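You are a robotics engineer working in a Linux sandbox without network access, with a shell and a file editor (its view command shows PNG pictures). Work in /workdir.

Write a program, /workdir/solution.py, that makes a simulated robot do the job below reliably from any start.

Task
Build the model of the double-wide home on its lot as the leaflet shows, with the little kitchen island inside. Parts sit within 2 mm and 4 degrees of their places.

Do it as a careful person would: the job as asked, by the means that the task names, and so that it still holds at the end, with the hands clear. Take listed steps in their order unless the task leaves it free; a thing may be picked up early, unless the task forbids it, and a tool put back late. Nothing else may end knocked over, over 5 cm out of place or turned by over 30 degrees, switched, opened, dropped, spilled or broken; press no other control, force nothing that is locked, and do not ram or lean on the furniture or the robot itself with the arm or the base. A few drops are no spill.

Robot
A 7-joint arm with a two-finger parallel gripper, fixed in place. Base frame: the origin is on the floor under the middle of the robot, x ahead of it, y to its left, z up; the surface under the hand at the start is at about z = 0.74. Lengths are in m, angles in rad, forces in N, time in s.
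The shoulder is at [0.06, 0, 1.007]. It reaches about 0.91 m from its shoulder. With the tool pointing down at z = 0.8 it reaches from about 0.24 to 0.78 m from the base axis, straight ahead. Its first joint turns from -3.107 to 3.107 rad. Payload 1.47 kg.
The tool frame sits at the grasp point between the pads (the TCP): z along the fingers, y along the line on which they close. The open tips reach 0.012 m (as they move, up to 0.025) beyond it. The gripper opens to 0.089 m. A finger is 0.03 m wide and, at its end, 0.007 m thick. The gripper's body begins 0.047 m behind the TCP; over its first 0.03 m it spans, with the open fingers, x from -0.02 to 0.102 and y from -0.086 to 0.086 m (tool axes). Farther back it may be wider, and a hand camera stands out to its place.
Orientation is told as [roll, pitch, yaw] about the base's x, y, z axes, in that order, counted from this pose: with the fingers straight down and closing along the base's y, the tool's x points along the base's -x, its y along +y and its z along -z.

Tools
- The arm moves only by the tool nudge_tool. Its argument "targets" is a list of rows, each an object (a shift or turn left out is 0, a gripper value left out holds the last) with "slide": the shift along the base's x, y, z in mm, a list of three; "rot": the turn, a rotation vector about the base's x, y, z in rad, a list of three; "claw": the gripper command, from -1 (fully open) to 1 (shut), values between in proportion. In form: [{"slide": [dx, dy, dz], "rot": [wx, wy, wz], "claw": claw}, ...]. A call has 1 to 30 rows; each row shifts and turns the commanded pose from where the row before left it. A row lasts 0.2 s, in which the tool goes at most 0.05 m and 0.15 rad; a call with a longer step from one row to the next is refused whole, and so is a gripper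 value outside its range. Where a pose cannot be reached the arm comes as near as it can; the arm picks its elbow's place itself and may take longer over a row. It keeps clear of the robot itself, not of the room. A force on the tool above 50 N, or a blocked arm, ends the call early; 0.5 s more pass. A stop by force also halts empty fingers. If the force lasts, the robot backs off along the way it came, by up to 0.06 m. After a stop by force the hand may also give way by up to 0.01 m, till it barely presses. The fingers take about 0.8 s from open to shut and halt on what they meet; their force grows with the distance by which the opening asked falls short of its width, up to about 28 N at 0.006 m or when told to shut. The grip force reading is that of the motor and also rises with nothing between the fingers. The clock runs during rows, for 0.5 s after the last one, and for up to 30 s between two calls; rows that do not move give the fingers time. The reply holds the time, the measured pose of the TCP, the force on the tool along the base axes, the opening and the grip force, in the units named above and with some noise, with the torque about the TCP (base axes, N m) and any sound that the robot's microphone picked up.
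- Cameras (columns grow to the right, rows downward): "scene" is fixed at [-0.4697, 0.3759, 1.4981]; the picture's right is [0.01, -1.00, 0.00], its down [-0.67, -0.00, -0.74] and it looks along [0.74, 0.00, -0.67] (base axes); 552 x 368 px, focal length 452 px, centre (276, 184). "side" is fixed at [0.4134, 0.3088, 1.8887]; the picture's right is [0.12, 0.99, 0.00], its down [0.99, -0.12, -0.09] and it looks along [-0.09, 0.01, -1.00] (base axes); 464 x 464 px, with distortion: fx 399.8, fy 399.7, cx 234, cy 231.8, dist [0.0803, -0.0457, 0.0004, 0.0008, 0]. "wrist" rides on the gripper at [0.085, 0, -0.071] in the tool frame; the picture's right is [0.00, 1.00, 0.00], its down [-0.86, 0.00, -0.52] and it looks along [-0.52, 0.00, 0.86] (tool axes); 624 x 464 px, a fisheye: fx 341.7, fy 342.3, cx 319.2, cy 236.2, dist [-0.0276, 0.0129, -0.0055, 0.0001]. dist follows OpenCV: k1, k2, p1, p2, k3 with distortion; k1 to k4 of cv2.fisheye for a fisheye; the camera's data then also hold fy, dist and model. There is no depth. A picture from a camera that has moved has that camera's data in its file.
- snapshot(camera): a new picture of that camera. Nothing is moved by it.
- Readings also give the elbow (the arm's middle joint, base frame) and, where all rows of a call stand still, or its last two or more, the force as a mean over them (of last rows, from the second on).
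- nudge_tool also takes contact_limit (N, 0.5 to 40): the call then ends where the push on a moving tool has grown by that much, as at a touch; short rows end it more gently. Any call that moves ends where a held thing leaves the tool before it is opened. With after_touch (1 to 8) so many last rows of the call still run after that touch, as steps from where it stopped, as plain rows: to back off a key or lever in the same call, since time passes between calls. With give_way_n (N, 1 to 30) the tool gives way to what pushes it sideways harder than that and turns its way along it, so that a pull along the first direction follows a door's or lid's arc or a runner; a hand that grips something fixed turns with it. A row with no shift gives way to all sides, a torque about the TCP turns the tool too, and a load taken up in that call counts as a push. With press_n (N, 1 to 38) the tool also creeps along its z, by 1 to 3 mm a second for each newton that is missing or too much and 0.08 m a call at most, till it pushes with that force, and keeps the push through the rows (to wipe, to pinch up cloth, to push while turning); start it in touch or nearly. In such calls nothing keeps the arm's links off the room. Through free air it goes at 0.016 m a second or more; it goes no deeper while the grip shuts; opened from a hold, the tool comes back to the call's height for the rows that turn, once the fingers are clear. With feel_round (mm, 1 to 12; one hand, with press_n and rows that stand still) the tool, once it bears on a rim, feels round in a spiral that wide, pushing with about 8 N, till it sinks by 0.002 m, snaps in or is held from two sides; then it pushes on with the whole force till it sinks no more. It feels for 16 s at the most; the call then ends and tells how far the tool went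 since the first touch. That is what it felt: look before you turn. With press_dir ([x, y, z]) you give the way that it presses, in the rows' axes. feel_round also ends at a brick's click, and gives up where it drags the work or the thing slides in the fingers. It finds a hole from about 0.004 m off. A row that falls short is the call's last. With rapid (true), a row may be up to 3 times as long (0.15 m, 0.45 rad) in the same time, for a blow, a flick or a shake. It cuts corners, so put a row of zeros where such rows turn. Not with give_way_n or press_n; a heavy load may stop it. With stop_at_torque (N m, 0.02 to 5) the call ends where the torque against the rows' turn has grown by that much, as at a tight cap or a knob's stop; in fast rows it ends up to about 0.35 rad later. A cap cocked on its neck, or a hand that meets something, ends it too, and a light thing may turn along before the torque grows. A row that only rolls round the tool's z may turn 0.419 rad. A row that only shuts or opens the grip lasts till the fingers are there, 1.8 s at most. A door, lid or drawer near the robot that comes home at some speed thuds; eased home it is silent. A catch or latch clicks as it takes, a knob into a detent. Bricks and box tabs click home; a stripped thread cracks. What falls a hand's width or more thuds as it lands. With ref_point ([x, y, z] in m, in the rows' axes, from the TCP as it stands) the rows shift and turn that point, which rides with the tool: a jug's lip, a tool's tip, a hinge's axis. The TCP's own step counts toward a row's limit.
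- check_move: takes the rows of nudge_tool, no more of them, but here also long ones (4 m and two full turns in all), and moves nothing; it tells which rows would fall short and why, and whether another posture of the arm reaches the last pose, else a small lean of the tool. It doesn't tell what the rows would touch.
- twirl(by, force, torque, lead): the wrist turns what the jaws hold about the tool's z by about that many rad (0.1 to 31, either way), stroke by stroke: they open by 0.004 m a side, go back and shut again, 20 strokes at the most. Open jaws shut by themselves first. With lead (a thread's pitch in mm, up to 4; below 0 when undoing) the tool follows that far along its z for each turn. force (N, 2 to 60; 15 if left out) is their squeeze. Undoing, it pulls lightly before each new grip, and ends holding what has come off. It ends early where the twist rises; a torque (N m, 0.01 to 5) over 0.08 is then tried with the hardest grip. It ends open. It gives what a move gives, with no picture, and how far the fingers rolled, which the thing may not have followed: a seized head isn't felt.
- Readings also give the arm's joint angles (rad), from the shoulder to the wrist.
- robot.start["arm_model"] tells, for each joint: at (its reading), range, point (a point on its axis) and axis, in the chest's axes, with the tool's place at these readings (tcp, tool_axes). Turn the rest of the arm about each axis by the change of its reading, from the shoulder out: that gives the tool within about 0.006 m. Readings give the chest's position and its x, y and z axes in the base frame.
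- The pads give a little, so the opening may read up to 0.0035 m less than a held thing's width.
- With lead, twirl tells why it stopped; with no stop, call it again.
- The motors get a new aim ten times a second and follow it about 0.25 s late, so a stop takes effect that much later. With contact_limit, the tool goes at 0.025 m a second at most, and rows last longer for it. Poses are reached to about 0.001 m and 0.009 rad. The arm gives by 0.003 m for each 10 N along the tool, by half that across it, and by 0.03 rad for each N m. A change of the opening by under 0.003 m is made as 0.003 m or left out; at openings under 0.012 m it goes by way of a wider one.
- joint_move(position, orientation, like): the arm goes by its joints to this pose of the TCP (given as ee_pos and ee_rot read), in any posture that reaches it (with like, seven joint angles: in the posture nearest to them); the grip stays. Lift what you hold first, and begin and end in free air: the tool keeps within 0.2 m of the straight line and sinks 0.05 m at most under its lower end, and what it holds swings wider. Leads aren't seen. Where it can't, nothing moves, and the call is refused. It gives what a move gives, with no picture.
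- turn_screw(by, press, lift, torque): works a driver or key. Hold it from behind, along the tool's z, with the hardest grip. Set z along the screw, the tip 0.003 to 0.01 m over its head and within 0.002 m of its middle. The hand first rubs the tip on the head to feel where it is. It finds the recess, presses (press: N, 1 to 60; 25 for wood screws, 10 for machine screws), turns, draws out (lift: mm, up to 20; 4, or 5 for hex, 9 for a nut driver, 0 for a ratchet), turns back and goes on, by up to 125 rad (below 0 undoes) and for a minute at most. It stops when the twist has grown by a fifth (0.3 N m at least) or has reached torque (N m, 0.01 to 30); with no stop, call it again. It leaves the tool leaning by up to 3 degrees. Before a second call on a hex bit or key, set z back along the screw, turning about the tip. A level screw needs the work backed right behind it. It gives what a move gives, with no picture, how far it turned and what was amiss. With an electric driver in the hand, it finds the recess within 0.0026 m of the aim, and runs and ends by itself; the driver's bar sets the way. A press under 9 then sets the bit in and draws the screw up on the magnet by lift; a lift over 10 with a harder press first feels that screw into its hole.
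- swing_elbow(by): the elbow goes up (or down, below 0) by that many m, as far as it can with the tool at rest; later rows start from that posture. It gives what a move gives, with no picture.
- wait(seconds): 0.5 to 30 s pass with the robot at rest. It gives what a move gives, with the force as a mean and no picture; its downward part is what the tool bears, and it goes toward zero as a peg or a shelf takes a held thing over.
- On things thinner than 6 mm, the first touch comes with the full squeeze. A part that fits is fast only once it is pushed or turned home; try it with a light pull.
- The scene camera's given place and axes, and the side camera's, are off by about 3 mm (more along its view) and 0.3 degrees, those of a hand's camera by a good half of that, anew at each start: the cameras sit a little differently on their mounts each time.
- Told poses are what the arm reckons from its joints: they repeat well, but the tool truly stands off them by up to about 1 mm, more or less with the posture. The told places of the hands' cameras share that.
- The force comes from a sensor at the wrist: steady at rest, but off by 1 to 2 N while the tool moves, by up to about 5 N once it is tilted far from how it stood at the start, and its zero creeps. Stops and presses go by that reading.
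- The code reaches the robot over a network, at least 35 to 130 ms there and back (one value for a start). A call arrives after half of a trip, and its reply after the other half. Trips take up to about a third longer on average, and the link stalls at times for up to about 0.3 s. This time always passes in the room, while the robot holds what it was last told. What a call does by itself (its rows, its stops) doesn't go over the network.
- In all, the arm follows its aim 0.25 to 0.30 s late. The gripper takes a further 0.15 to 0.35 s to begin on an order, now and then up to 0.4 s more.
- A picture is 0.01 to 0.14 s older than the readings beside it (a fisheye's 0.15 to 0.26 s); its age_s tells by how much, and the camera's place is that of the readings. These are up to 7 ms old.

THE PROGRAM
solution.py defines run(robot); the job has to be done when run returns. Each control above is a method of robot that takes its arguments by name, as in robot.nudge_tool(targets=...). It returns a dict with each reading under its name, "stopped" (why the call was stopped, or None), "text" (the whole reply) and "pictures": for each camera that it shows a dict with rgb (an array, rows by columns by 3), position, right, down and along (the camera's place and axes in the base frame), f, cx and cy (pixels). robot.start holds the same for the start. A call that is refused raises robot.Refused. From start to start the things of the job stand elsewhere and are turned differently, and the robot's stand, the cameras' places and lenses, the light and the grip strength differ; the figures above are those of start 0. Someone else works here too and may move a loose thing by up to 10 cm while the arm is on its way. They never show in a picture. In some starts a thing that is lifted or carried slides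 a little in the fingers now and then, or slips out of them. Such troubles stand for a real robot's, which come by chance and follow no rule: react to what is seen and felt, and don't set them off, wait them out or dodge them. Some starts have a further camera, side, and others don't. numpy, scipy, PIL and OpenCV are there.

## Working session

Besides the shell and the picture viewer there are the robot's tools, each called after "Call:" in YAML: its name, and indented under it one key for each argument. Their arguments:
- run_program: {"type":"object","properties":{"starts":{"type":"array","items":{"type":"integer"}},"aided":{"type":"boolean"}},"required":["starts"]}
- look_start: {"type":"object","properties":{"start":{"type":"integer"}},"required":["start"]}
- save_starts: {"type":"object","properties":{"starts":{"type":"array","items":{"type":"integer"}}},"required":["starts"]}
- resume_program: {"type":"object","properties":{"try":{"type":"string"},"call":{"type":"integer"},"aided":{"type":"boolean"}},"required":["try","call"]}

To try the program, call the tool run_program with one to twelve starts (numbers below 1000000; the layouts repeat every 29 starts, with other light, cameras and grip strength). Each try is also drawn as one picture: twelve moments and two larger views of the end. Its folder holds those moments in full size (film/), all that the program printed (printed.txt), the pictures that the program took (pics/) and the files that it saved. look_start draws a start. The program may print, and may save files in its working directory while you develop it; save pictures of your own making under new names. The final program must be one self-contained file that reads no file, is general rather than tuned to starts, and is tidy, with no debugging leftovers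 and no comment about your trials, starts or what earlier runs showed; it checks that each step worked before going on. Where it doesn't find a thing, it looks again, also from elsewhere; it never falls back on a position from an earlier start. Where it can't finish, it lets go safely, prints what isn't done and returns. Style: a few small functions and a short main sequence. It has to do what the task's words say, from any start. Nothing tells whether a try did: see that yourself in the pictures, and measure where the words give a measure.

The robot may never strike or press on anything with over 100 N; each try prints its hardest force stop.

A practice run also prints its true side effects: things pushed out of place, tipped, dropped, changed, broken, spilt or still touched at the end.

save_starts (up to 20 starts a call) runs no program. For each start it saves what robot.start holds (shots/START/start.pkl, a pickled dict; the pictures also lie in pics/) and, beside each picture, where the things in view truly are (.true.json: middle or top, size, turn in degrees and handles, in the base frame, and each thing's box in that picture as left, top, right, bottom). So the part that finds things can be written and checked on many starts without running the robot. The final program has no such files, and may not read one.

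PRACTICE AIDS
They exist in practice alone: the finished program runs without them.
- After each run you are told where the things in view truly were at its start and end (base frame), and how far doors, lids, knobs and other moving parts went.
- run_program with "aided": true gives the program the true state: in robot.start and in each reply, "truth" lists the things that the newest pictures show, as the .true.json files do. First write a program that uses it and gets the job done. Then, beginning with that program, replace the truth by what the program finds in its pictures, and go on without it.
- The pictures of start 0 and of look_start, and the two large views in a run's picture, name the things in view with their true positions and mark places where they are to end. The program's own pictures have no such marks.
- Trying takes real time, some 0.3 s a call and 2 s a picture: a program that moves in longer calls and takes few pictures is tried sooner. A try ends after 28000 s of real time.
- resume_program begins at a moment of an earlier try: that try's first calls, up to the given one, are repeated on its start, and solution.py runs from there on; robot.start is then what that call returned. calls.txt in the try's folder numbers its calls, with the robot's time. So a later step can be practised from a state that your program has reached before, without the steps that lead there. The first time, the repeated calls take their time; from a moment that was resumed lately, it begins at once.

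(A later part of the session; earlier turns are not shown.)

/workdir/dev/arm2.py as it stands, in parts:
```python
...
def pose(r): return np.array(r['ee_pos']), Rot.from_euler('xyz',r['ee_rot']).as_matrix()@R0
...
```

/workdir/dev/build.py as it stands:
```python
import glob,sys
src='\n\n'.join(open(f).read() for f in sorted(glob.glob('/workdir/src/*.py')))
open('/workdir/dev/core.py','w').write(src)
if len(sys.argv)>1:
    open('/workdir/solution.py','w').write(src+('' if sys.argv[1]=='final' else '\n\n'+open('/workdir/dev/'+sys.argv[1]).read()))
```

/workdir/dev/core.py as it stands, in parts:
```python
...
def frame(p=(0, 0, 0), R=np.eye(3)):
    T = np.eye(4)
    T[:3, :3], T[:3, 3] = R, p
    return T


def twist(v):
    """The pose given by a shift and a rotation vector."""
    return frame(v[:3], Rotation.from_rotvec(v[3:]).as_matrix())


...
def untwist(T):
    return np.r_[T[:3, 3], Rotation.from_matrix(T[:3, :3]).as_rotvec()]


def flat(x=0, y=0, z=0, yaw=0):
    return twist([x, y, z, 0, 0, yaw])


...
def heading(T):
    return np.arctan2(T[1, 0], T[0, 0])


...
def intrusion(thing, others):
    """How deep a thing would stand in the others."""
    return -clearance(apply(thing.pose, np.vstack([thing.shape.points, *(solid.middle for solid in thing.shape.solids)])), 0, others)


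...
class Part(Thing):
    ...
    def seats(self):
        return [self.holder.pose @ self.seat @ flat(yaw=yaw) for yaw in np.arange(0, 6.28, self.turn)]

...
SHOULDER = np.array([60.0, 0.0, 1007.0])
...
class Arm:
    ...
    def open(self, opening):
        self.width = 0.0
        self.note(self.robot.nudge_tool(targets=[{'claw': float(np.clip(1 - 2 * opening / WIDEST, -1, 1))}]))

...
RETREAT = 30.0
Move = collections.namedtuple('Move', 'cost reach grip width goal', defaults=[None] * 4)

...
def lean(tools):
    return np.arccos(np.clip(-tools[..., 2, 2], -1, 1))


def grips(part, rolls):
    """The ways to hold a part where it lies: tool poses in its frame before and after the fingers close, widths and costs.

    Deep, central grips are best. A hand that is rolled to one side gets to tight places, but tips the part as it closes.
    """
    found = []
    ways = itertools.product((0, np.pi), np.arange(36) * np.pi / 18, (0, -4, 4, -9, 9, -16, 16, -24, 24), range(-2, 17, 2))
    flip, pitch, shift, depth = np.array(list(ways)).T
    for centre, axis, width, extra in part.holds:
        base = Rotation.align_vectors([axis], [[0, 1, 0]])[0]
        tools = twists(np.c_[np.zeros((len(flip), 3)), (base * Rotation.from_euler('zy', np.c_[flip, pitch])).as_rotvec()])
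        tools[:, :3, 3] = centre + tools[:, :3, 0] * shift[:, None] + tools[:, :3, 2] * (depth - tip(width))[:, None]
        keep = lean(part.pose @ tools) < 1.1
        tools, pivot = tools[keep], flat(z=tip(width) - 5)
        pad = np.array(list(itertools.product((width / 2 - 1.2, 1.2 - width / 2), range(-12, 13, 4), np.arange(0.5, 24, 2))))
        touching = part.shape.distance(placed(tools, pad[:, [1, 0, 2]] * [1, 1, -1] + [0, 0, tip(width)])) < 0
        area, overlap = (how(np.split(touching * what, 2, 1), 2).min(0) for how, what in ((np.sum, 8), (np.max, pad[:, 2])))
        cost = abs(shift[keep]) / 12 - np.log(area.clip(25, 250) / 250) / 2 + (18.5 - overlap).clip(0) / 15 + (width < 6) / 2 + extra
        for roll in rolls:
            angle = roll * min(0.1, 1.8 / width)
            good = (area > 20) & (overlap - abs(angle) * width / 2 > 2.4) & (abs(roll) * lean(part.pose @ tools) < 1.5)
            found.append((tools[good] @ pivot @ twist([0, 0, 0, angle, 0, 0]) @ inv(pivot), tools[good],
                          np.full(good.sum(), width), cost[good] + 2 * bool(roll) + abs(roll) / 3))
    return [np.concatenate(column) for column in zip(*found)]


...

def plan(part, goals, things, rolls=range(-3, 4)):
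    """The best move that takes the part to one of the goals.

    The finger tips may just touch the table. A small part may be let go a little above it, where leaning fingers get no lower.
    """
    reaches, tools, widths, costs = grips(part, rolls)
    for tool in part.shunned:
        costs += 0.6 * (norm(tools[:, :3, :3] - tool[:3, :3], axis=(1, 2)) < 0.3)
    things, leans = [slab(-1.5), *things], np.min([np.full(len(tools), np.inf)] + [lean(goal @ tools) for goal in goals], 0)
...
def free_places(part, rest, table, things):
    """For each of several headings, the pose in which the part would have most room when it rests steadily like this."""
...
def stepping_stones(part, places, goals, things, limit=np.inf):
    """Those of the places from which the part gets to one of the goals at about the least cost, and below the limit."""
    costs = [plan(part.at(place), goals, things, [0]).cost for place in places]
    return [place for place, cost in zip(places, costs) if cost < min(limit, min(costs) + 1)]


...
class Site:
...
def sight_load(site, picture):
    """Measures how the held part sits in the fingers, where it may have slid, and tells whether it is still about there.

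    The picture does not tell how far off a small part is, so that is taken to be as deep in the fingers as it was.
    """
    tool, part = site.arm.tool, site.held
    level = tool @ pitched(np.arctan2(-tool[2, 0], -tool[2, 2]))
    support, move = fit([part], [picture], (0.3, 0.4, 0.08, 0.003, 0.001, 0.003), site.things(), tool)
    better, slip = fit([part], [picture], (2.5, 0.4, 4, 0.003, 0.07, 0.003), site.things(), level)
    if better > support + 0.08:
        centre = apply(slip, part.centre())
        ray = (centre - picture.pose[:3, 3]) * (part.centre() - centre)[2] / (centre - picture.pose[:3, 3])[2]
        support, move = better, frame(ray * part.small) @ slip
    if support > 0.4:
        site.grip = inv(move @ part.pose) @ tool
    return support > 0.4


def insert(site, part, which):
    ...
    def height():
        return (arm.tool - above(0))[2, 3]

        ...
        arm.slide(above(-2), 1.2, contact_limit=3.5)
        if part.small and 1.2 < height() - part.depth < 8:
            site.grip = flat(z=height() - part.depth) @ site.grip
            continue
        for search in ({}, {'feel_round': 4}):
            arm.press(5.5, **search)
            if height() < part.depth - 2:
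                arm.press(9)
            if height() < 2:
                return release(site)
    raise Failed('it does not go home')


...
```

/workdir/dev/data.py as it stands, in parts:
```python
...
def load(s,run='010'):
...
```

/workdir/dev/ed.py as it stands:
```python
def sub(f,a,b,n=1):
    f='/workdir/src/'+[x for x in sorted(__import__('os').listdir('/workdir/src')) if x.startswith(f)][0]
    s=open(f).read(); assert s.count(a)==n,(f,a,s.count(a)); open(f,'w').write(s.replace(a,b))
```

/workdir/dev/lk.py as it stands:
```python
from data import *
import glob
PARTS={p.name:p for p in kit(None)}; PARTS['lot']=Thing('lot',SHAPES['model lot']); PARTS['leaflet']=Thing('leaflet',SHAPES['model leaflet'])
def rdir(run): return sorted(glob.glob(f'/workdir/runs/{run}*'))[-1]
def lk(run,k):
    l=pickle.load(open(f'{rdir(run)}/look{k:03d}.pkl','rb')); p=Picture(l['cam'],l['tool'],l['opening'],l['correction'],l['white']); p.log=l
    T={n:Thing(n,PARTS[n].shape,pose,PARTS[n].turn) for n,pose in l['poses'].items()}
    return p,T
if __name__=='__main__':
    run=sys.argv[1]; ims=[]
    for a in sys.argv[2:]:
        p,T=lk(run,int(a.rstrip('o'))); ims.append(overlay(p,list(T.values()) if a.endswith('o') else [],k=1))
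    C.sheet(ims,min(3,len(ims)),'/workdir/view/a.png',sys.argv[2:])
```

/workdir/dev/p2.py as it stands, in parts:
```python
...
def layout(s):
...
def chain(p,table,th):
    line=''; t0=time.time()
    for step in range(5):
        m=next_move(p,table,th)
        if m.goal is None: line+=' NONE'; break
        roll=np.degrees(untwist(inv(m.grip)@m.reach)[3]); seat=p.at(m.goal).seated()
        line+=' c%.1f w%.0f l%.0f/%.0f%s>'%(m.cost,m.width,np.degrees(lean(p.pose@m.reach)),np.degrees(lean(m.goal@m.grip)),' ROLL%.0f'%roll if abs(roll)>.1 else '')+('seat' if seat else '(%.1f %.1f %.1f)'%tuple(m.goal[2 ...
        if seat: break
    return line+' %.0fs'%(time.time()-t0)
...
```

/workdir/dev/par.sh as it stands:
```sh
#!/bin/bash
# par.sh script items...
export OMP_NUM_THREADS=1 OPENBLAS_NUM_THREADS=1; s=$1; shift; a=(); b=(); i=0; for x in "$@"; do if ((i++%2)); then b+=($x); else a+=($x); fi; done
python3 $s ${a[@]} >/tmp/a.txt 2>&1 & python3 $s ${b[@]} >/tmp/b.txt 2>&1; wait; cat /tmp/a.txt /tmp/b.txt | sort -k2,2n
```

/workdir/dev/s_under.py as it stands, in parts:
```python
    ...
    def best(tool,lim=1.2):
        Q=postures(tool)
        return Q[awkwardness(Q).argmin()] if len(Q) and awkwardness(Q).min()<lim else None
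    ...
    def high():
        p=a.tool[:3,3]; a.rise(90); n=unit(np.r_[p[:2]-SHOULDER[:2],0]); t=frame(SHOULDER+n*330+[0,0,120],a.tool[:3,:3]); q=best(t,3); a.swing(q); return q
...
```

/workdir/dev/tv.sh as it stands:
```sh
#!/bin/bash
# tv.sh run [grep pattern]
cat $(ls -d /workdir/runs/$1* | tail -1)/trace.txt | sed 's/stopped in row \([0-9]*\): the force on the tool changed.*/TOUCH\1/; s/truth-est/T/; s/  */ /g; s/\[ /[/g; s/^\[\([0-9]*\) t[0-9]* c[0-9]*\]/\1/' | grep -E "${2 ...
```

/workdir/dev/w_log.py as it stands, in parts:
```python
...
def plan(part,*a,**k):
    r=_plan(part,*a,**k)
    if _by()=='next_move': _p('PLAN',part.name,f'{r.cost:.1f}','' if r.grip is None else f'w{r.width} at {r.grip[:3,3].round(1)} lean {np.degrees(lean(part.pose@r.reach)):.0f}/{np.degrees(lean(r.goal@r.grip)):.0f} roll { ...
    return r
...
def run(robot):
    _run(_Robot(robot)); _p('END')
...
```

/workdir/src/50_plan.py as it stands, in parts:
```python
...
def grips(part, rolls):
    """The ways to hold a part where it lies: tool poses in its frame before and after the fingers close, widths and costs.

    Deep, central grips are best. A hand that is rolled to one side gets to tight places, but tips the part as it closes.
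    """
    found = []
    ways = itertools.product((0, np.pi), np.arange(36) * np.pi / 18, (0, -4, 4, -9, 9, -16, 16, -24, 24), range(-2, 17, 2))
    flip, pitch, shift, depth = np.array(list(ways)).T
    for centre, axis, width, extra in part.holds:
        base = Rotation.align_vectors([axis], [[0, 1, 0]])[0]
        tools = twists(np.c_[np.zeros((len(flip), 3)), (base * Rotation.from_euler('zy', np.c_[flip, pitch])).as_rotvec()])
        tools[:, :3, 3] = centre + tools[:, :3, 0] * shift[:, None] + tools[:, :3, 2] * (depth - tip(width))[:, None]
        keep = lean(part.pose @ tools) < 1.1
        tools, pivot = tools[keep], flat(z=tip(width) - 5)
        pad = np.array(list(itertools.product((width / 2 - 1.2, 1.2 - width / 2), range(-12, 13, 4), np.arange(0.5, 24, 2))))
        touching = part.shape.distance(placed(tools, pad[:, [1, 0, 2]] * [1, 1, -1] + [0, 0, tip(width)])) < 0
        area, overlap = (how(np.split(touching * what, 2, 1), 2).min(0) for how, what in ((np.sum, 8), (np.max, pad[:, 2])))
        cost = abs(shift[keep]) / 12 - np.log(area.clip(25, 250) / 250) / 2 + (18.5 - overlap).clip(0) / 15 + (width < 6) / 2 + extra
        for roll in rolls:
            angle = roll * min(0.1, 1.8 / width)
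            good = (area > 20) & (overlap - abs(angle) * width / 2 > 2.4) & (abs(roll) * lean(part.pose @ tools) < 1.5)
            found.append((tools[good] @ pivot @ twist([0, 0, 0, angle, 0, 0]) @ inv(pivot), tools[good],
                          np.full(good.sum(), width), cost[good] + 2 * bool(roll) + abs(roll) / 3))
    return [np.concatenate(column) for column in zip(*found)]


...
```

```bash
cd /workdir/dev; export OMP_NUM_THREADS=1 OPENBLAS_NUM_THREADS=1; python3 - <<'EOF'
from ed import sub
sub('50','def grips(part, rolls):','def grips(part, skews):')
sub('50','''    Deep, central grips are best. A hand that is rolled to one side gets to tight places, but tips the part as it closes.
''','''    Deep, central grips are best. A hand that is askew gets to tight places, but tips or turns the part as it closes.
''')
sub('50','''        for roll in rolls:
            angle = roll * min(0.1, 1.8 / width)
            good = (area > 20) & (overlap - abs(angle) * width / 2 > 2.4) & (abs(roll) * lean(part.pose @ tools) < 1.5)
            found.append((tools[good] @ pivot @ twist([0, 0, 0, angle, 0, 0]) @ inv(pivot), tools[good],
                          np.full(good.sum(), width), cost[good] + 2 * bool(roll) + abs(roll) / 3))
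''','''        for roll, yaw in skews:
            tilt, spin = roll * min(0.3, 5.4 / width), yaw * min(0.25, 5 / part.shape.high[0]) * part.pose[2, :3]
            good = (area > 20) & (overlap - abs(tilt) * width / 2 > 2.4) & (abs(roll) * lean(part.pose @ tools) < 0.5)
            reaches = twist([*centre, *spin]) @ inv(frame(centre)) @ tools[good] @ pivot @ twist([0, 0, 0, tilt, 0, 0]) @ inv(pivot)
            found.append((reaches, tools[good], np.full(good.sum(), width), cost[good] + 2 * bool(roll or yaw) + abs(roll)))
''')
sub('50','rolls=range(-3, 4)):','skews=SKEWS):')
sub('50','grips(part, rolls)','grips(part, skews)')
sub('50','goals, things, [0])','goals, things, [(0, 0)])')
sub('50','Move = coll','SKEWS = [(roll / 3, 0) for roll in range(-3, 4)] + [(0, -1), (0, 1)]\nMove = coll')
s=open('p2.py').read()
s=s.replace("roll=np.degrees(untwist(inv(m.grip)@m.reach)[3]);","roll=np.degrees(untwist(m.reach@inv(m.grip))[3:]);").replace("' ROLL%.0f'%roll if abs(roll)>.1","' ROLL%s'%roll.round() if norm(roll)>.1")
open('p2.py','w').write(s)
EOF
python3 build.py; cat > p4.py <<'EOF'
from p2 import *
for s in map(int,sys.argv[1:]):
    lot,L,fixed,parts=layout(s); table=L@flat(x=(inv(L)@lot.pose)[0,3]); rnd=np.random.default_rng(s); out=[]
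    for p in parts:
        oth=[u for u in parts if u is not p]; th=[lot]+fixed+oth; old=p.pose
        if p.name in('island','porch','stairway','canopy','sign','tree'):
            goals=free_places(p,np.eye(4),table,th)
            for rep in range(2):
                while True:
                    a=rnd.uniform(0,6.28); r=rnd.uniform(40,100); p.pose=flat(r*np.cos(a),r*np.sin(a))@old@flat(yaw=rnd.uniform(0,6.28)); X=inv(L)@p.pose
                    if X[1,3]<55 and abs(X[0,3])<500 and norm(p.pose[:2,3]-SHOULDER[:2])<800 and intrusion(p,th)<-12: break
                for name,sk in (('.',[(0,0)]),('roll',SKEWS[:7]),('yaw',SKEWS[7:])):
                    c=plan(p,goals,th,sk).cost
                    if c<np.inf: break
                else: name='NONE' if plan(p,goals,[lot]+fixed).cost==np.inf else 'neigh'
                out.append('.' if name=='.' else f' [{p.name} {name} {X[0,3]:.0f},{X[1,3]:.0f},{np.degrees(heading(X)):.0f} r{norm(p.pose[:2,3]-SHOULDER[:2]):.0f}] ')
        p.pose=p.seats()[0]
    print('s',s,''.join(out),flush=True)
EOF
time ./par.sh p4.py 1 2 3 4 7 8 9 10 11 12 13 14 15 16 17 18 19 20 21 22 23 24 25 26 27 28
```

```text
s 1 ............
s 2 ............
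s 3 ............
s 4 ... [porch roll -284,49,16 r735] ........
s 7 ............
s 8 ............
s 9 ............
s 10 ............
s 11 ............
s 12 .. [porch NONE -263,50,-180 r734]  [porch roll -292,38,-55 r737] ........
s 13 ............
s 14 ............
s 15 ............
s 16 ............
s 17 ............
s 18 ............
s 19 ............
s 20 ............
s 21 ............
s 22 .. [porch roll -288,26,-177 r725] .........
s 23 ............
s 24 ............
s 25 ............
s 26  [island roll -253,54,-170 r737] ...........
s 27 ............
s 28 ............
real	2m47.669s
user	4m21.885s
sys	0m34.481s
```

```bash
cd /workdir/dev; export OMP_NUM_THREADS=1 OPENBLAS_NUM_THREADS=1; python3 - <<'EOF'
from p2 import *
lot,L,fixed,parts=layout(3); table=L@flat(x=(inv(L)@lot.pose)[0,3])
for p in parts[:9]: p.pose=p.seats()[0]
p=parts[9]
for pose in (flat(296,619,740,np.radians(-5)),):
    p.pose=pose; print((inv(L)@pose)[:2,3],chain(p,table,[lot]+fixed+parts))
s=open('w_log.py').read()
s=s.replace("roll {np.degrees(untwist(inv(r.grip)@r.reach)[3]):.0f}","skew {np.degrees(untwist(r.reach@inv(r.grip))[3:]).round()}")
open('w_log.py','w').write(s)
EOF
cat w_log.py chaos_tail.py > w_chaos.py; python3 build.py w_log.py
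```

```text
[-237.8     9.99]  NONE 92s
```

Call:
run_program:
  starts: [148,139,127]
  aided: true

```text
start 148: the program ran to its end; ended at 924 s after 590 calls; force stops 0; side effects: none; picture: runs/023_start148/film.png
truly, at the start (base frame, m): model lot middle [0.353, 0.287, 0.755], turned -45.0 degrees; model chassis middle [0.199, 0.422, 0.746], turned 47.0 degrees; model chassis middle [0.108, 0.479, 0.746], turned 45.0 degrees; cream model section middle [0.078, 0.577, 0.76], turned 50.0 degrees; grey model section middle [-0.021, 0.64, 0.76], turned 53.0 degrees; model island middle [0.142, 0.737, 0.746], turned -142.0 degrees; cooler roof middle [0.479, 0.138, 0.755], turned 47.0 degrees; chimney roof middle [0.573, 0.051, 0.758], turned 44.0 degrees; ridge cap middle [0.613, -0.011, 0.752], turned -140.0 degrees; model porch middle [0.228, 0.683, 0.748], turned -87.0 degrees; model stairway middle [0.265, 0.627, 0.746], turned -45.0 degrees; porch canopy middle [0.641, 0.261, 0.768], turned -42.0 degrees; model tree middle [0.682, 0.166, 0.778], turned -8.0 degrees; yard sign middle [0.713, 0.231, 0.758], turned 157.0 degrees; model leaflet middle [0.454, 0.441, 0.89], turned -46.0 degrees; wide window middle [0.535, 0.535, 1.085], slid to -0.0 (shut 0.0, open 0.3)
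truly, at the end (base frame, m): model lot middle [0.352, 0.282, 0.755], turned -43.0 degrees; model chassis middle [0.361, 0.291, 0.758], turned 137.0 degrees; model chassis middle [0.399, 0.332, 0.758], turned 137.0 degrees; cream model section middle [0.361, 0.292, 0.784], turned -43.0 degrees; grey model section middle [0.399, 0.332, 0.784], turned 137.0 degrees; model island middle [0.332, 0.319, 0.775], turned 137.0 degrees; cooler roof middle [0.36, 0.29, 0.813], turned -43.0 degrees; chimney roof middle [0.401, 0.333, 0.816], turned 137.0 degrees; ridge cap middle [0.381, 0.312, 0.819], turned 137.0 degrees; model porch middle [0.35, 0.236, 0.76], turned -43.0 degrees; model stairway middle [0.328, 0.212, 0.758], turned -43.0 degrees; porch canopy middle [0.35, 0.236, 0.78], turned -43.0 degrees; model tree middle [0.231, 0.307, 0.79], turned 122.0 degrees; yard sign middle [0.261, 0.251, 0.77], turned 137.0 degrees; model leaflet middle [0.454, 0.441, 0.89], turned -46.0 degrees; wide window middle [0.535, 0.535, 1.085], slid to -0.0 (shut 0.0, open 0.3)
truly, parts that move: wide window slides from 0 (shut) to 300 (open) mm: -0 at the start, -0 to -0 on the way, -0 at the end

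start 139: the program ran to its end; ended at 842 s after 542 calls; force stops 0; side effects: none; picture: runs/023_start139/film.png
truly, at the start (base frame, m): model lot middle [0.341, -0.108, 0.755], turned -87.0 degrees; model chassis middle [0.359, 0.094, 0.746], turned -3.0 degrees; model chassis middle [0.35, 0.19, 0.746], turned 0.0 degrees; cream model section middle [0.358, 0.257, 0.76], turned 0.0 degrees; grey model section middle [0.298, 0.388, 0.76], turned -146.0 degrees; model island middle [0.525, 0.297, 0.746], turned -33.0 degrees; cooler roof middle [0.329, -0.313, 0.755], turned -2.0 degrees; chimney roof middle [0.36, -0.401, 0.758], turned -1.0 degrees; ridge cap middle [0.35, -0.513, 0.752], turned -24.0 degrees; model porch middle [0.527, 0.376, 0.748], turned 176.0 degrees; model stairway middle [0.54, 0.191, 0.746], turned 91.0 degrees; porch canopy middle [0.525, -0.47, 0.768], turned 82.0 degrees; model tree middle [0.532, -0.35, 0.778], turned -146.0 degrees; yard sign middle [0.477, -0.533, 0.758], turned -77.0 degrees; model leaflet middle [0.528, -0.077, 0.89], turned -92.0 degrees; wide window middle [0.656, -0.05, 1.085], slid to -0.0 (shut 0.0, open 0.3)
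truly, at the end (base frame, m): model lot middle [0.341, -0.108, 0.755], turned -87.0 degrees; model chassis middle [0.409, -0.105, 0.758], turned 93.0 degrees; model chassis middle [0.354, -0.108, 0.758], turned -87.0 degrees; cream model section middle [0.353, -0.108, 0.784], turned -87.0 degrees; grey model section middle [0.409, -0.105, 0.784], turned 93.0 degrees; model island middle [0.352, -0.068, 0.775], turned 93.0 degrees; cooler roof middle [0.352, -0.108, 0.813], turned -87.0 degrees; chimney roof middle [0.411, -0.105, 0.816], turned 93.0 degrees; ridge cap middle [0.382, -0.107, 0.819], turned 93.0 degrees; model porch middle [0.306, -0.14, 0.76], turned 93.0 degrees; model stairway middle [0.274, -0.142, 0.758], turned -87.0 degrees; porch canopy middle [0.307, -0.139, 0.78], turned 93.0 degrees; model tree middle [0.271, -0.006, 0.79], turned 13.0 degrees; yard sign middle [0.254, -0.067, 0.77], turned -87.0 degrees; model leaflet middle [0.528, -0.077, 0.89], turned -92.0 degrees; wide window middle [0.656, -0.05, 1.085], slid to -0.0 (shut 0.0, open 0.3)
truly, parts that move: wide window slides from 0 (shut) to 300 (open) mm: -0 at the start, -0 to -0 on the way, -0 at the end

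start 127: the program ran to its end; ended at 1223 s after 753 calls; force stops 0; side effects: none; picture: runs/023_start127/film.png
truly, at the start (base frame, m): model lot middle [0.352, 0.298, 0.755], turned -43.0 degrees; model chassis middle [0.197, 0.415, 0.746], turned 44.0 degrees; model chassis middle [0.133, 0.467, 0.746], turned 51.0 degrees; cream model section middle [0.098, 0.539, 0.76], turned 45.0 degrees; grey model section middle [-0.016, 0.66, 0.76], turned -48.0 degrees; model island middle [0.107, 0.678, 0.746], turned -111.0 degrees; cooler roof middle [0.497, 0.151, 0.755], turned 48.0 degrees; chimney roof middle [0.587, 0.08, 0.758], turned 49.0 degrees; ridge cap middle [0.677, 0.037, 0.752], turned 36.0 degrees; model porch middle [0.212, 0.64, 0.748], turned -52.0 degrees; model stairway middle [0.156, 0.73, 0.746], turned 88.0 degrees; porch canopy middle [0.684, 0.202, 0.768], turned 115.0 degrees; model tree middle [0.758, 0.152, 0.778], turned -116.0 degrees; yard sign middle [0.597, 0.252, 0.758], turned -137.0 degrees; folded yellow t-shirt middle [-0.285, 0.634, 0.771], turned -44.0 degrees; folded yellow t-shirt middle [-0.286, 0.639, 0.75], turned -46.0 degrees
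truly, at the end (base frame, m): model lot middle [0.353, 0.299, 0.755], turned -43.0 degrees; model chassis middle [0.399, 0.348, 0.758], turned 137.0 degrees; model chassis middle [0.361, 0.308, 0.758], turned -43.0 degrees; cream model section middle [0.362, 0.308, 0.784], turned -43.0 degrees; grey model section middle [0.399, 0.348, 0.784], turned 137.0 degrees; model island middle [0.332, 0.335, 0.775], turned -43.0 degrees; cooler roof middle [0.361, 0.306, 0.813], turned -43.0 degrees; chimney roof middle [0.401, 0.35, 0.816], turned 137.0 degrees; ridge cap middle [0.382, 0.328, 0.819], turned 137.0 degrees; model porch middle [0.351, 0.252, 0.76], turned -43.0 degrees; model stairway middle [0.328, 0.228, 0.758], turned -43.0 degrees; porch canopy middle [0.352, 0.252, 0.78], turned 137.0 degrees; model tree middle [0.231, 0.322, 0.79], turned -53.0 degrees; yard sign middle [0.262, 0.267, 0.77], turned -43.0 degrees; model leaflet middle [0.457, 0.446, 0.89], turned -45.0 degrees; wide window middle [0.535, 0.535, 1.085], slid to -0.0 (shut 0.0, open 0.3)
truly, parts that move: wide window slides from 0 (shut) to 300 (open) mm: -0 at the start, -0 to -0 on the way, -0 at the end
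cooler roof: it slipped out of the fingers
sign: the hand met something on its way
sign: it slipped out of the fingers
sign: it slipped out of the fingers
sign: it slipped out of the fingers
```

```bash
cd /workdir/dev; for r in 148 139; do ./tv.sh 023_start$r 'FAIL|REFUS|SWING|STOCKED|PRESS 5.5 \{.f|PLAN (stair|canopy)' | cut -c1-140;  ./tv.sh 023_start$r PICKED | sed 's/.*miss//; s/op.*//' | tr -d '\n'; echo; done; ./tv.sh 023_start148 'fit:sight_building' | awk '{print $1,$3,$4,$(NF-7),$(NF-6),$(NF-5),$(NF-4),$(NF-3),$(NF-2)}' | head -0; python3 - <<'EOF'
from lk import *
last=None
for k,f in enumerate(sorted(glob.glob(rdir('023_start148')+'/look*.pkl'))):
    l=pickle.load(open(f,'rb')); t=[t for t in l['truth'] if t['name']=='model lot']
    if t and (t[0]['centre'],t[0]['yaw'])!=last: last=(t[0]['centre'],t[0]['yaw']); print(k,l['by'],l['held'],last)
EOF
./tv.sh 023_start127 | awk '/PLAN sign/{f=1} f' | grep -v "look_at\|fit:is_there\|fit:sight_building" | head -90 | cut -c1-170
```

```text
361 PRESS 5.5 {'feel_round': 4} from 5.8 to -1.0 [-0.7 0. ]
366 PLAN stairway 7.1 w30.0 at [-0. -7. 29.8] lean 10/0 skew [0. -10. 0.] head 90 to [0. 0. 1.] [327. 217. 754.]
366 PLAN stairway 5.8 w23.8 at [-4.8 0. 28.9] lean 20/20 skew [0. 0. 0.] head 180 to [-0. 0. 1.] [535. 73. 740.]
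394 PLAN stairway 2.6 w30.0 at [-0. -7. 27.8] lean 0/0 skew [0. -0. -0.] head 90 to [0. 0. 1.] [327. 217. 754.]
429 PLAN canopy 12.9 w55.4 at [0. -29.8 50.2] lean 40/40 skew [-0. -0. 10.] head 90 to [-0. -0. 1.] [349. 240. 753.]
429 PLAN canopy 2.1 w30.6 at [4.4 -0. 64. ] lean 20/20 skew [-0. -0. 0.] head 0 to [0. -0. 1.] [535. 73. 740.]
452 PLAN canopy 1.2 w55.4 at [-0. -4. 57.8] lean 0/0 skew [0. -0. -0.] head 90 to [-0. -0. 1.] [349. 240. 753.]
481 PRESS 5.5 {'feel_round': 4} from 14.6 to -1.3 [-1.5 -0.7]
561 PRESS 5.5 {'feel_round': 4} from 2.4 to 2.8 [-1.7 -4.6]
570 PRESS 5.5 {'feel_round': 4} from 2.0 to 1.9 [-0.7 -2.1]
588 STOCKED [] missing []
 [-0.2 -0. -0.9]  [-1. 0. -0.6]  [0.3 0. -0.5]  [-0.5 0. 0.4]  [0.3 -0. 0.3]  [0.1 0. -0.4]  [-0.3 -0. -0.1]  [0.2 0. -0.6]  [-0.2 -0. 0.4]  [-0.2 0. 0. ]  [0.6 -0. -0.5]  [0.4 -0. 0.4]  [0.4 -0. 0.4]  [-0.6 0. -0.1]  [0. -0. -0.7] 
352 PLAN stairway 8.0 w30.0 at [-0. -7. 29.8] lean 10/0 skew [0. 10. -0.] head 90 to [0. 0. 1.] [274. -141. 752.]
352 PLAN stairway 5.9 w23.8 at [4.8 -0. 28.9] lean 20/20 skew [-0. -0. 0.] head 0 to [0. -0. 1.] [406. 335. 740.]
378 PLAN stairway 3.2 w30.0 at [-0. -7. 27.8] lean 0/0 skew [0. -0. -0.] head 90 to [0. 0. 1.] [274. -141. 752.]
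413 PLAN canopy 1.3 w55.4 at [0. -4. 57.8] lean 0/0 skew [0. 0. 0.] head -90 to [0. -0. 1.] [307. -140. 752.]
531 FAILED there is no free way
540 STOCKED [] missing []
 [-0.5 -0. 0.3]  [-0.3 0. -0.1]  [-0.1 0. 0.2]  [-0.1 0. 0.6]  [0.1 -0. 0.2]  [-0.4 0. -0.9]  [0.4 0. 0.4]  [0.3 0. 0.9]  [-0.5 0. -0.1]  [0.2 0. 0.3]  [0. 0. 0.]  [0.9 -0. -0.6]  [-0.1 0. -0. ]  [0.1 -0. 0.1] 
0 look_at 0.0 ([0.353, 0.287, 0.755], -45.0)
62 check_seat 0.0 ([0.354, 0.287, 0.755], -45.0)
106 sight tree ([0.352, 0.284, 0.755], -44.0)
107 check_seat 0.0 ([0.352, 0.282, 0.755], -43.0)
510 PLAN sign 3.3 w5.6 at [18.7 0. 41.7] lean 10/10 skew [0. 0. 0.] head 180 to [0. 0. 1.] [263. 267. 753.]
512 nudge [0 0 0] 0.65 -> [342.4 242.2 873.8] F [-0.3 -0.4 0.4] op 15.5 
517 look 97 sight 
520 look 98 sight 
523 look 99 sight 
525 nudge [0 0 0] 1.0 -> [583.5 240.1 781.7] F [-0.1 -0.3 0.5] op 5.6 
526 PICKED miss [0.5 0. -0. ] op 0.0
532 look 100 sight INHAND [-7.7 -0.2 13.6] tilt 8
532 fit:sight_load sign+0 0.50 sh0.36 [-0.3 -0.9 -0. ] [-0. -0. -2.] T [-4.1 2.8 -14.7] yaw -0.4 tilt 8/0
532 fit:sight_load sign+0 0.72 sh0.36 [-0.7 -0.8 11.7] [2. -156. -2.] T [-0.8 -0.1 -0.5] yaw -0.3 tilt 8/9
534 nudge [0. 0. -90.66] 0 -> [245.5 283. 814.5] F [-0.3 -0.4 0.5] op 5.6 TOUCH19
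534 FAILED the hand met something on its way
540 look 101 set_down INHAND [-8. 0.2 14.2] tilt 1
540 fit:sight_load sign+0 0.34 sh0.36 [0. -0. 0.] [1. 0. -1.] T [-4.1 2.8 -16.3] yaw 0.1 tilt 1/0
540 fit:sight_load sign+0 0.76 sh0.36 [0.4 0.1 7. ] [-0. -114. -1.] T [-2.5 1.4 -6.7] yaw 0.1 tilt 1/7
541 nudge [-1.82 2.12 -105.02] 0 -> [501.8 149.7 794.8] F [-0.2 -0.5 1.2] op 5.6 TOUCH22
542 nudge [0 0 0] 0.65 -> [502.4 147.5 794.4] F [-0.3 -0.4 0.2] op 15.9 
545 nudge [0 0 0] -1.0 -> [493.3 156.8 883.6] F [-0.1 -0.6 -0.1] op 88.8 
545 STOCK
556 STOCKED ['sign'] missing []
556 PLAN sign 0.8 w42.0 at [-0. 0. 31.8] lean 0/0 skew [0. -0. -0.] head 90 to [-0. -0. 1.] [262. 267. 753.]
557 nudge [0 0 0] -0.17 -> [273.4 267.3 907.5] F [-0.2 -0.3 0.1] op 51.4 
560 look 105 sight 
563 look 106 sight 
566 look 107 sight 
567 nudge [0 0 0] 1.0 -> [519.6 131.8 771.2] F [0.1 -0.2 0.4] op 42.2 
568 PICKED miss [-0.1 0. 0.5] op 0.20000000000000284
572 joint_move the held thing left the tool; the commanded pose is now the measured one
572 heard: thud
572 FAILED it slipped out of the fingers
573 nudge [0 0 0] -1.0 -> [477.9 132.6 888.8] F [0. -0.4 0.4] op 88.8 
573 STOCK
584 SIGHT sign 0.57 T [-0.6 -0. 0.5] yaw 0.2 tilt 0/0
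595 SIGHT sign 0.61 T [-0.6 -0.1 0.6] yaw 0.2 tilt 0/0
595 STOCKED ['sign'] missing []
595 PLAN sign 1.2 w42.0 at [-0. 0. 31.8] lean 0/0 skew [0. -0. -0.] head 90 to [-0. -0. 1.] [263. 267. 752.]
596 nudge [0 0 0] -0.17 -> [498.6 119.5 879.6] F [-0.3 -0.4 0.1] op 51.4 
599 look 114 sight 
602 look 115 sight 
605 look 116 sight 
606 nudge [0 0 0] 1.0 -> [480.6 128.4 771.3] F [-0.2 -0.5 0.7] op 42.2 
607 PICKED miss [0. -0. 0.5] op 0.20000000000000284
608 heard: thud
609 joint_move the held thing left the tool; the commanded pose is now the measured one
609 FAILED it slipped out of the fingers
610 nudge [0 0 0] -1.0 -> [480.6 128.5 887.9] F [-0.2 -0.4 0.4] op 88.8 
610 STOCK
621 SIGHT sign 0.58 T [-0.7 0.2 0.7] yaw 0.2 tilt 0/0
632 SIGHT sign 0.59 T [-1. 0.2 0.8] yaw 0.2 tilt 0/0
632 STOCKED ['sign'] missing []
632 PLAN sign 1.4 w5.6 at [-0. 0. 40.7] lean 0/0 skew [0. 0. 0.] head 180 to [-0. -0. 1.] [263. 267. 753.]
633 nudge [0 0 0] 0.65 -> [498.1 118.6 879.6] F [0.1 -0.2 0.4] op 15.9 
637 look 123 sight 
640 look 124 sight 
643 look 125 sight 
644 nudge [0 0 0] 1.0 -> [481.3 129.5 780.5] F [-0.1 0. 0.7] op 5.6 
645 PICKED miss [0.6 0. 0.1] op 0.0
646 nudge [0. 0. 101.86] 0 -> [481.4 128.9 885.9] F [0.3 -0.7 0.6] op 0.0 stopped in row 5: the held thing left the tool
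646 FAILED it slipped out of the fingers
647 nudge [0 0 0] -1.0 -> [481.5 129. 885.9] F [0.2 -0.1 0.8] op 88.8 
647 STOCK
657 SIGHT sign 0.59 T [-0.7 0. 0.8] yaw -0.1 tilt 0/0
668 SIGHT sign 0.59 T [-0.8 -0. 0.4] yaw -0.0 tilt 0/0
668 STOCKED ['sign'] missing []
668 PLAN sign 0.8 w42.0 at [-0. 0. 31.8] lean 0/0 skew [0. -0. -0.] head 90 to [-0. -0. 1.] [263. 267. 752.]
669 nudge [0 0 0] -0.17 -> [500.9 131. 879.6] F [0.2 0.1 0.5] op 52.2 
672 look 132 sight 
675 look 133 sight 
678 look 134 sight 
679 nudge [0 0 0] 1.0 -> [483. 140.8 771.6] F [0. -0.2 0.6] op 42.2 
680 PICKED miss [0. -0. 0.3] op 0.20000000000000284
685 look 135 sight INHAND [-0.5 -0.4 -0.4] tilt 0
685 fit:sight_load sign+0 0.70 sh0.54 [-0.1 0.1 0. ] [0. -0. -1.] T [-0.6 0. 0.4] yaw -0.5 tilt 0/0
685 fit:sight_load sign+0 0.76 sh0.54 [-0.7 0.1 0.8] [-0. -8. 0.] T [-0.1 0.6 1.2] yaw -0.5 tilt 0/1
688 look 136 sight INHAND [-0.6 -0.6 -0.4] tilt 1
688 fit:sight_load sign+0 0.71 sh0.54 [-0.4 0.2 0. ] [-0. -0. -0.] T [-0.7 0.5 0.5] yaw -0.1 tilt 1/1
688 fit:sight_load sign+0 0.76 sh0.54 [-0.8 0.2 0.4] [-0. -8. 0.] T [-0.4 0.8 0.9] yaw -0.1 tilt 1/1
691 look 137 sight INHAND [-0.6 -0.7 -0.5] tilt 1
691 fit:sight_load sign+0 0.74 sh0.54 [-0.1 -0.1 0. ] [-0. -0. 0.] T [-0.6 0.6 0.6] yaw -0.1 tilt 1/1
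691 fit:sight_load sign+0 0.76 sh0.54 [-0.4 -0.1 0.4] [-0. -5. 0.] T [-0.3 0.9 1. ] yaw -0.0 tilt 1/1
693 nudge [-0.09 -0.04 -17.2 ] 0 -> [263. 267.2 790.3] F [0.3 0.1 0.5] op 42.2 TOUCH9
694 PRESS 5.5 {} from 6.6 to -0.2 [-0.2 0.1]
695 PRESS 9 {} from -0.2 to -0.2 [0. 0.1]
696 nudge [0 0 0] -0.18 -> [262.8 267.3 783.5] F [0.3 0.1 0.7] op 52.2 
699 look 138 check_seat 
699 fit:check_seat sign+0 0.77 sh0.54 [-0.1 -0.6 -0.9] [-13. -2. -3.] T [-0.6 0.2 0.6] yaw 0.2 tilt 0/1
699 PLAN tree 1.2 w36.4 at [-1.9 -1.1 50.1] lean 10/10 skew [0. -0. 0.] head 30 to [-0. 0. 1.] [232. 323. 752.]
701 nudge [0 0 0] -0.05 -> [262.7 267.2 874.9] F [0.4 -0.1 0.4] op 46.6 
706 look 139 sight 
709 look 140 sight 
```

```bash
cd /workdir/dev; ./tv.sh 023_start148 | awk '/PLAN tree/{f=1} f' | grep -v "look_at" | head -48 | cut -c1-150;  for r in 023_start139 023_start127 020_start100 020_start101; do ./tv.sh $r | awk '/PLAN tree/{f=1} f' | grep "INHAND\|PRESS\|check_seat tree\|PLAN\|sight_load" | tail -7 | cut -c1-150; done
```

```text
528 PLAN tree 0.2 w36.4 at [-0. 0. 54.3] lean 0/0 skew [0. 0. -0.] head 150 to [0. 0. 1.] [232. 314. 752.]
530 nudge [0 0 0] -0.05 -> [262.4 257.2 877.6] F [0.2 0.5 -0.3] op 46.8 
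536 look 100 sight 
536 fit:is_there tree+0 0.64 sh0.11 [-0.3 -0. 0. ] [0. 0. -38.] T [0.4 0.6 -0.8] yaw -5.7 tilt 0/0
539 look 101 sight 
539 fit:is_there tree+0 0.66 sh0.12 [0.2 -0. 0. ] [0. 0. -1.] T [0.5 0.5 -0.8] yaw -5.6 tilt 0/0
542 look 102 sight 
542 fit:is_there tree+0 0.62 sh0.13 [-0.2 0. 0. ] [0. 0. 1.] T [0.3 0.7 -0.8] yaw -5.6 tilt 0/0
543 nudge [0 0 0] 1.0 -> [681.6 165.3 795. ] F [0.1 0.5 0.1] op 35.5 
544 PICKED miss [0. -0. -0.7] op -0.8999999999999986
550 look 103 sight INHAND [-0.4 -0.5 3.6] tilt 0
550 fit:sight_building lot+12 0.70 sh0.14 [-0.5 0.1 0.9] [1. -0. -2.] T [0.1 -0.2 -1. ] yaw -0.5 tilt 0/0
550 fit:sight_building lot+12 0.72 sh0.14 [-0.8 0.2 1.5] [-4. 4. -5.] T [0.1 -0.2 -0.8] yaw -0.3 tilt 0/0
550 fit:sight_building lot+12 0.71 sh0.14 [-0.4 0. 0.7] [2. 0. -1.] T [0.1 -0.2 -0.9] yaw -0.5 tilt 0/0
550 fit:sight_load tree+0 0.46 sh0.10 [0.2 -0.3 0. ] [1. 0. -0.] T [-0.4 -0.5 -3.6] yaw 14.5 tilt 0/0
550 fit:sight_load tree+0 0.66 sh0.10 [-0.8 -0.3 1.7] [1. 3. -0.] T [-0.1 0.4 -1.9] yaw 14.5 tilt 0/0
553 look 104 sight INHAND [-0.2 0.1 3.6] tilt 0
553 fit:sight_building lot+12 0.75 sh0.05 [0.2 0.6 0.4] [-1. 4. 0.] T [-0.5 -0.2 -0. ] yaw -0.5 tilt 0/0
553 fit:sight_load tree+0 0.42 sh0.11 [-0.4 0.1 -0. ] [-1. -0. 0.] T [0.1 -0.9 -3.6] yaw 14.5 tilt 0/0
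553 fit:sight_load tree+0 0.62 sh0.11 [-1.7 0.5 1.9] [0. 2. -0.] T [0. 0.4 -1.8] yaw 14.5 tilt 0/0
556 look 105 sight INHAND [0.1 0.2 3.1] tilt 0
556 fit:sight_building lot+12 0.74 sh0.05 [0. -0. -0.] [2. 3. -1.] T [-0.5 -0.1 0.1] yaw -0.4 tilt 0/0
556 fit:sight_load tree+0 0.41 sh0.10 [-0. 0.5 0. ] [0. -0. 0.] T [-0.7 -1. -3.1] yaw 14.5 tilt 0/0
556 fit:sight_load tree+0 0.64 sh0.10 [-1.6 -0.1 1.8] [0. -4. -0.] T [0.3 0.5 -1.3] yaw 14.5 tilt 0/0
558 nudge [0.01 0.07 -17.5 ] 0 -> [233.2 314.6 809.3] F [0.7 1.9 0. ] op 34.8 TOUCH13
559 PRESS 5.5 {} from 2.4 to 2.4 [-0.1 0. ]
560 PRESS 9 {} from 2.4 to 2.4 [0. 0.1]
561 nudge [0 0 0] 0 -> [231.4 310.1 809.7] F [4. 3.3 2.6] op 34.8 uch: [-0.0016, -0.0046, 0.0002]
561 PRESS 5.5 {'feel_round': 4} from 2.4 to 2.8 [-1.7 -4.6]
562 PRESS 9 {} from 2.8 to 2.7 [0. 0.2]
565 look 106 sight INHAND [-0.3 0.1 3.4] tilt 1
565 fit:sight_building lot+12 0.65 sh0.05 [4. -2.1 -0.4] [-2. -0. 3.] T [-1.6 0.9 0.6] yaw 0.4 tilt 0/0
565 fit:sight_building lot+12 0.77 sh0.05 [4.6 -3.9 0.7] [-4. 5. 19.] T [-0.5 0.1 0.1] yaw -0.5 tilt 0/0
565 fit:sight_load tree+0 0.37 sh0.10 [-0.3 0.6 -0. ] [-1. -0. 0.] T [-0.9 -1.3 -3.4] yaw 14.6 tilt 1/0
565 fit:sight_load tree+0 0.62 sh0.10 [-2.1 0. 1.7] [-0. 0. -0.] T [0.2 0.3 -1.7] yaw 14.6 tilt 1/0
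567 nudge [-0.09 0.06 -17.5 ] 0 -> [231. 309.4 815.3] F [0.4 2.8 -0.7] op 34.8 TOUCH10
568 PRESS 5.5 {} from 7.6 to 2.0 [0.1 -0.1]
569 PRESS 9 {} from 2.0 to 2.0 [0.1 0.1]
570 nudge [0 0 0] 0 -> [230.5 307.3 809.6] F [6.4 -6.7 6. ] op 34.8 uch: [-0.0007, -0.0024, 0.0001]
570 PRESS 5.5 {'feel_round': 4} from 2.0 to 1.9 [-0.7 -2.1]
571 PRESS 9 {} from 1.9 to 1.9 [0.1 0.2]
572 nudge [0 0 0] -0.01 -> [230.7 307.8 809.5] F [0.4 0.2 -0.5] op 44.9 
575 look 107 check_seat 
575 fit:sight_building lot+12 0.76 sh0.05 [3.2 -0.6 0.4] [-0. 5. 12.] T [-1. -0.1 -0.1] yaw -0.2 tilt 0/0
575 fit:check_seat tree+0 0.70 sh0.13 [-0.5 0.1 1.1] [-1. -4. -2.] T [0.3 0.4 -2.3] yaw 14.9 tilt 0/0
576 nudge [0 0 0] -0.1 -> [227.6 309.8 836. ] F [0.3 0.1 -0.5] op 48.8 
579 nudge [0 0 0] -1.0 -> [227.8 309.3 878.4] F [0.4 0.1 -0.5] op 88.8 
579 STOCK
511 fit:sight_load tree+0 0.60 sh0.12 [-0.4 0.1 -0.3] [-1. 19. 0.] T [-0.4 -0.9 -0.8] yaw 9.8 tilt 0/1
514 look 101 sight INHAND [-0.2 0.4 0.6] tilt 0
514 fit:sight_load tree+0 0.54 sh0.12 [-0. -0. -0.] [-1. 0. 0.] T [-0.5 -1. -0.5] yaw 9.8 tilt 0/0
514 fit:sight_load tree+0 0.62 sh0.12 [-0.4 -0. -0.5] [-0. 18. 0.] T [-0.5 -1. -0.9] yaw 9.8 tilt 0/1
517 PRESS 5.5 {} from 0.5 to 0.5 [0.1 0.1]
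518 PRESS 9 {} from 0.5 to 0.5 [0. -0.1]
522 fit:check_seat tree+0 0.61 sh0.12 [-1. -0.2 0.8] [-3. -1. -2.] T [-1. -0.3 -1.8] yaw 9.9 tilt 0/1
726 look 144 sight INHAND [-0.6 -0.2 1.3] tilt 0
726 fit:sight_load tree+0 0.52 sh0.11 [0.1 -0.1 -0. ] [0. 0. 0.] T [-0.7 -0. -1.5] yaw -10.2 tilt 0/0
726 fit:sight_load tree+0 0.58 sh0.11 [-0.8 0. 0.7] [0. 20. 0.] T [-0.7 0.7 -0.8] yaw -10.2 tilt 0/1
729 PRESS 5.5 {} from 6.5 to 6.2 [-0.2 0.3]
730 PRESS 5.5 {'feel_round': 4} from 6.2 to -0.0 [-1.6 -0.9]
731 PRESS 9 {} from -0.0 to -0.0 [0.1 0.1]
735 fit:check_seat tree+0 0.68 sh0.11 [-1.3 -0.2 -0.1] [-6. -0. 1.] T [-1.1 -0. -1.2] yaw -10.1 tilt 0/0
514 look 102 sight INHAND [0.5 1.1 0. ] tilt 0
514 fit:sight_load tree+0 0.23 sh0.13 [-0.3 0.9 -0. ] [1. 0. -0.] T [0.9 -2. -0. ] yaw 4.7 tilt 0/0
514 fit:sight_load tree+0 0.50 sh0.13 [3.9 0.1 -3.5] [-0. -7. 0.] T [-2.7 -0.2 -3.5] yaw 4.7 tilt 0/0
517 PRESS 6 {} from 7.0 to 7.0 [0.2 0.1]
518 PRESS 5 {'feel_round': 4} from 7.0 to -1.3 [-3.1 -0.7]
519 PRESS 9 {} from -1.3 to -1.4 [0.2 0.1]
523 fit:check_seat tree+0 0.65 sh0.13 [1.5 -1.7 3.4] [3. 15. 1.] T [-3.8 0. -4.4] yaw 5.0 tilt 0/1
502 look 105 sight INHAND [0.7 0.4 -0. ] tilt 2
502 fit:sight_load tree+0 0.42 sh0.13 [0.3 0.4 0. ] [-1. 0. -0.] T [-1.2 -0.2 0. ] yaw 1.7 tilt 2/0
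502 fit:sight_load tree+0 0.50 sh0.13 [1.6 0.3 -1.6] [-1. -5. -0.] T [-0.6 -1.2 -1.6] yaw 1.7 tilt 2/1
505 PRESS 6 {} from 6.9 to 6.6 [0.1 -0.2]
506 PRESS 5 {'feel_round': 4} from 6.6 to 0.8 [0.2 -0.2]
507 PRESS 9 {} from 0.8 to 0.7 [0.2 0. ]
511 fit:check_seat tree+0 0.59 sh0.13 [0.8 0.1 2.8] [2. 1. 1.] T [0. -2.1 -3.4] yaw -1.3 tilt 0/0
```

```bash
cd /workdir/dev; export OMP_NUM_THREADS=1 OPENBLAS_NUM_THREADS=1; python3 - <<'EOF'
from ed import sub
sub('50','def grips(part, skews):','def grips(part, rolls):')
sub('50','''A hand that is askew gets to tight places, but tips or turns the part as it closes.''','''A hand that is rolled to one side gets to tight places, but tips the part as it closes.''')
s=open('/workdir/src/50_plan.py').read()
a=s.index('        for roll, yaw in skews:'); b=s.index('    return [np.concatenate(column)')
s=s[:a]+'''        for roll in rolls:
            tilt = roll * min(0.1, 1.8 / width)
            good = (area > 20) & (overlap - abs(tilt) * width / 2 > 2.4) & (abs(roll) * lean(part.pose @ tools) < 1.5)
            reaches = tools[good] @ pivot @ twist([0, 0, 0, tilt, 0, 0]) @ inv(pivot)
            found.append((reaches, tools[good], np.full(good.sum(), width), cost[good] + 2 * bool(roll) + abs(roll) / 3))
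'''+s[b:]
open('/workdir/src/50_plan.py','w').write(s)
sub('50','skews=SKEWS):','rolls=range(-3, 4)):')
sub('50','grips(part, skews)','grips(part, rolls)')
sub('50','goals, things, [(0, 0)])','goals, things, [0])')
sub('50','SKEWS = [(roll / 3, 0) for roll in range(-3, 4)] + [(0, -1), (0, 1)]\n','')
sub('70','frame(ray * part.small) @ slip','frame(ray * (part.shape.high.max() < 20)) @ slip')
sub('70','how far off a small part is','how far off a tiny part is')
sub('70','if height() < 2:','if height() < (part.depth / 2 if part.small else 2):')
EOF
cat w_log.py chaos_tail.py > w_chaos.py; python3 build.py w_log.py; python3 p2.py 22; cat > chk.py <<'EOF'
# chk.py run... : summary of a run's trace
import sys,glob,subprocess
for r in sys.argv[1:]:
  for d in sorted(glob.glob(f'/workdir/runs/{r}*')):
    n=d.split('/')[-1]; print('==',n)
    print(subprocess.run(f"./tv.sh {n} 'FAIL|CHAOS|REFUS|SWING|missing \\[.+\\]|PRESS 5.5 \\{{.f' | cut -c1-130",shell=True,capture_output=True,text=True).stdout,end='')
EOF
```

```text
x 22 island at(-260,35,177) r718  c6.7 w13 l15/10 ROLL[-11.  -0.   2.]>(0.0 0.0 1.0) c2.0 w36 l0/0>seat 9s
x 22 porch at(-271,-15,-1) r681  c2.2 w40 l10/10>(0.0 0.0 1.0) c2.1 w58 l10/10>seat 5s
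```

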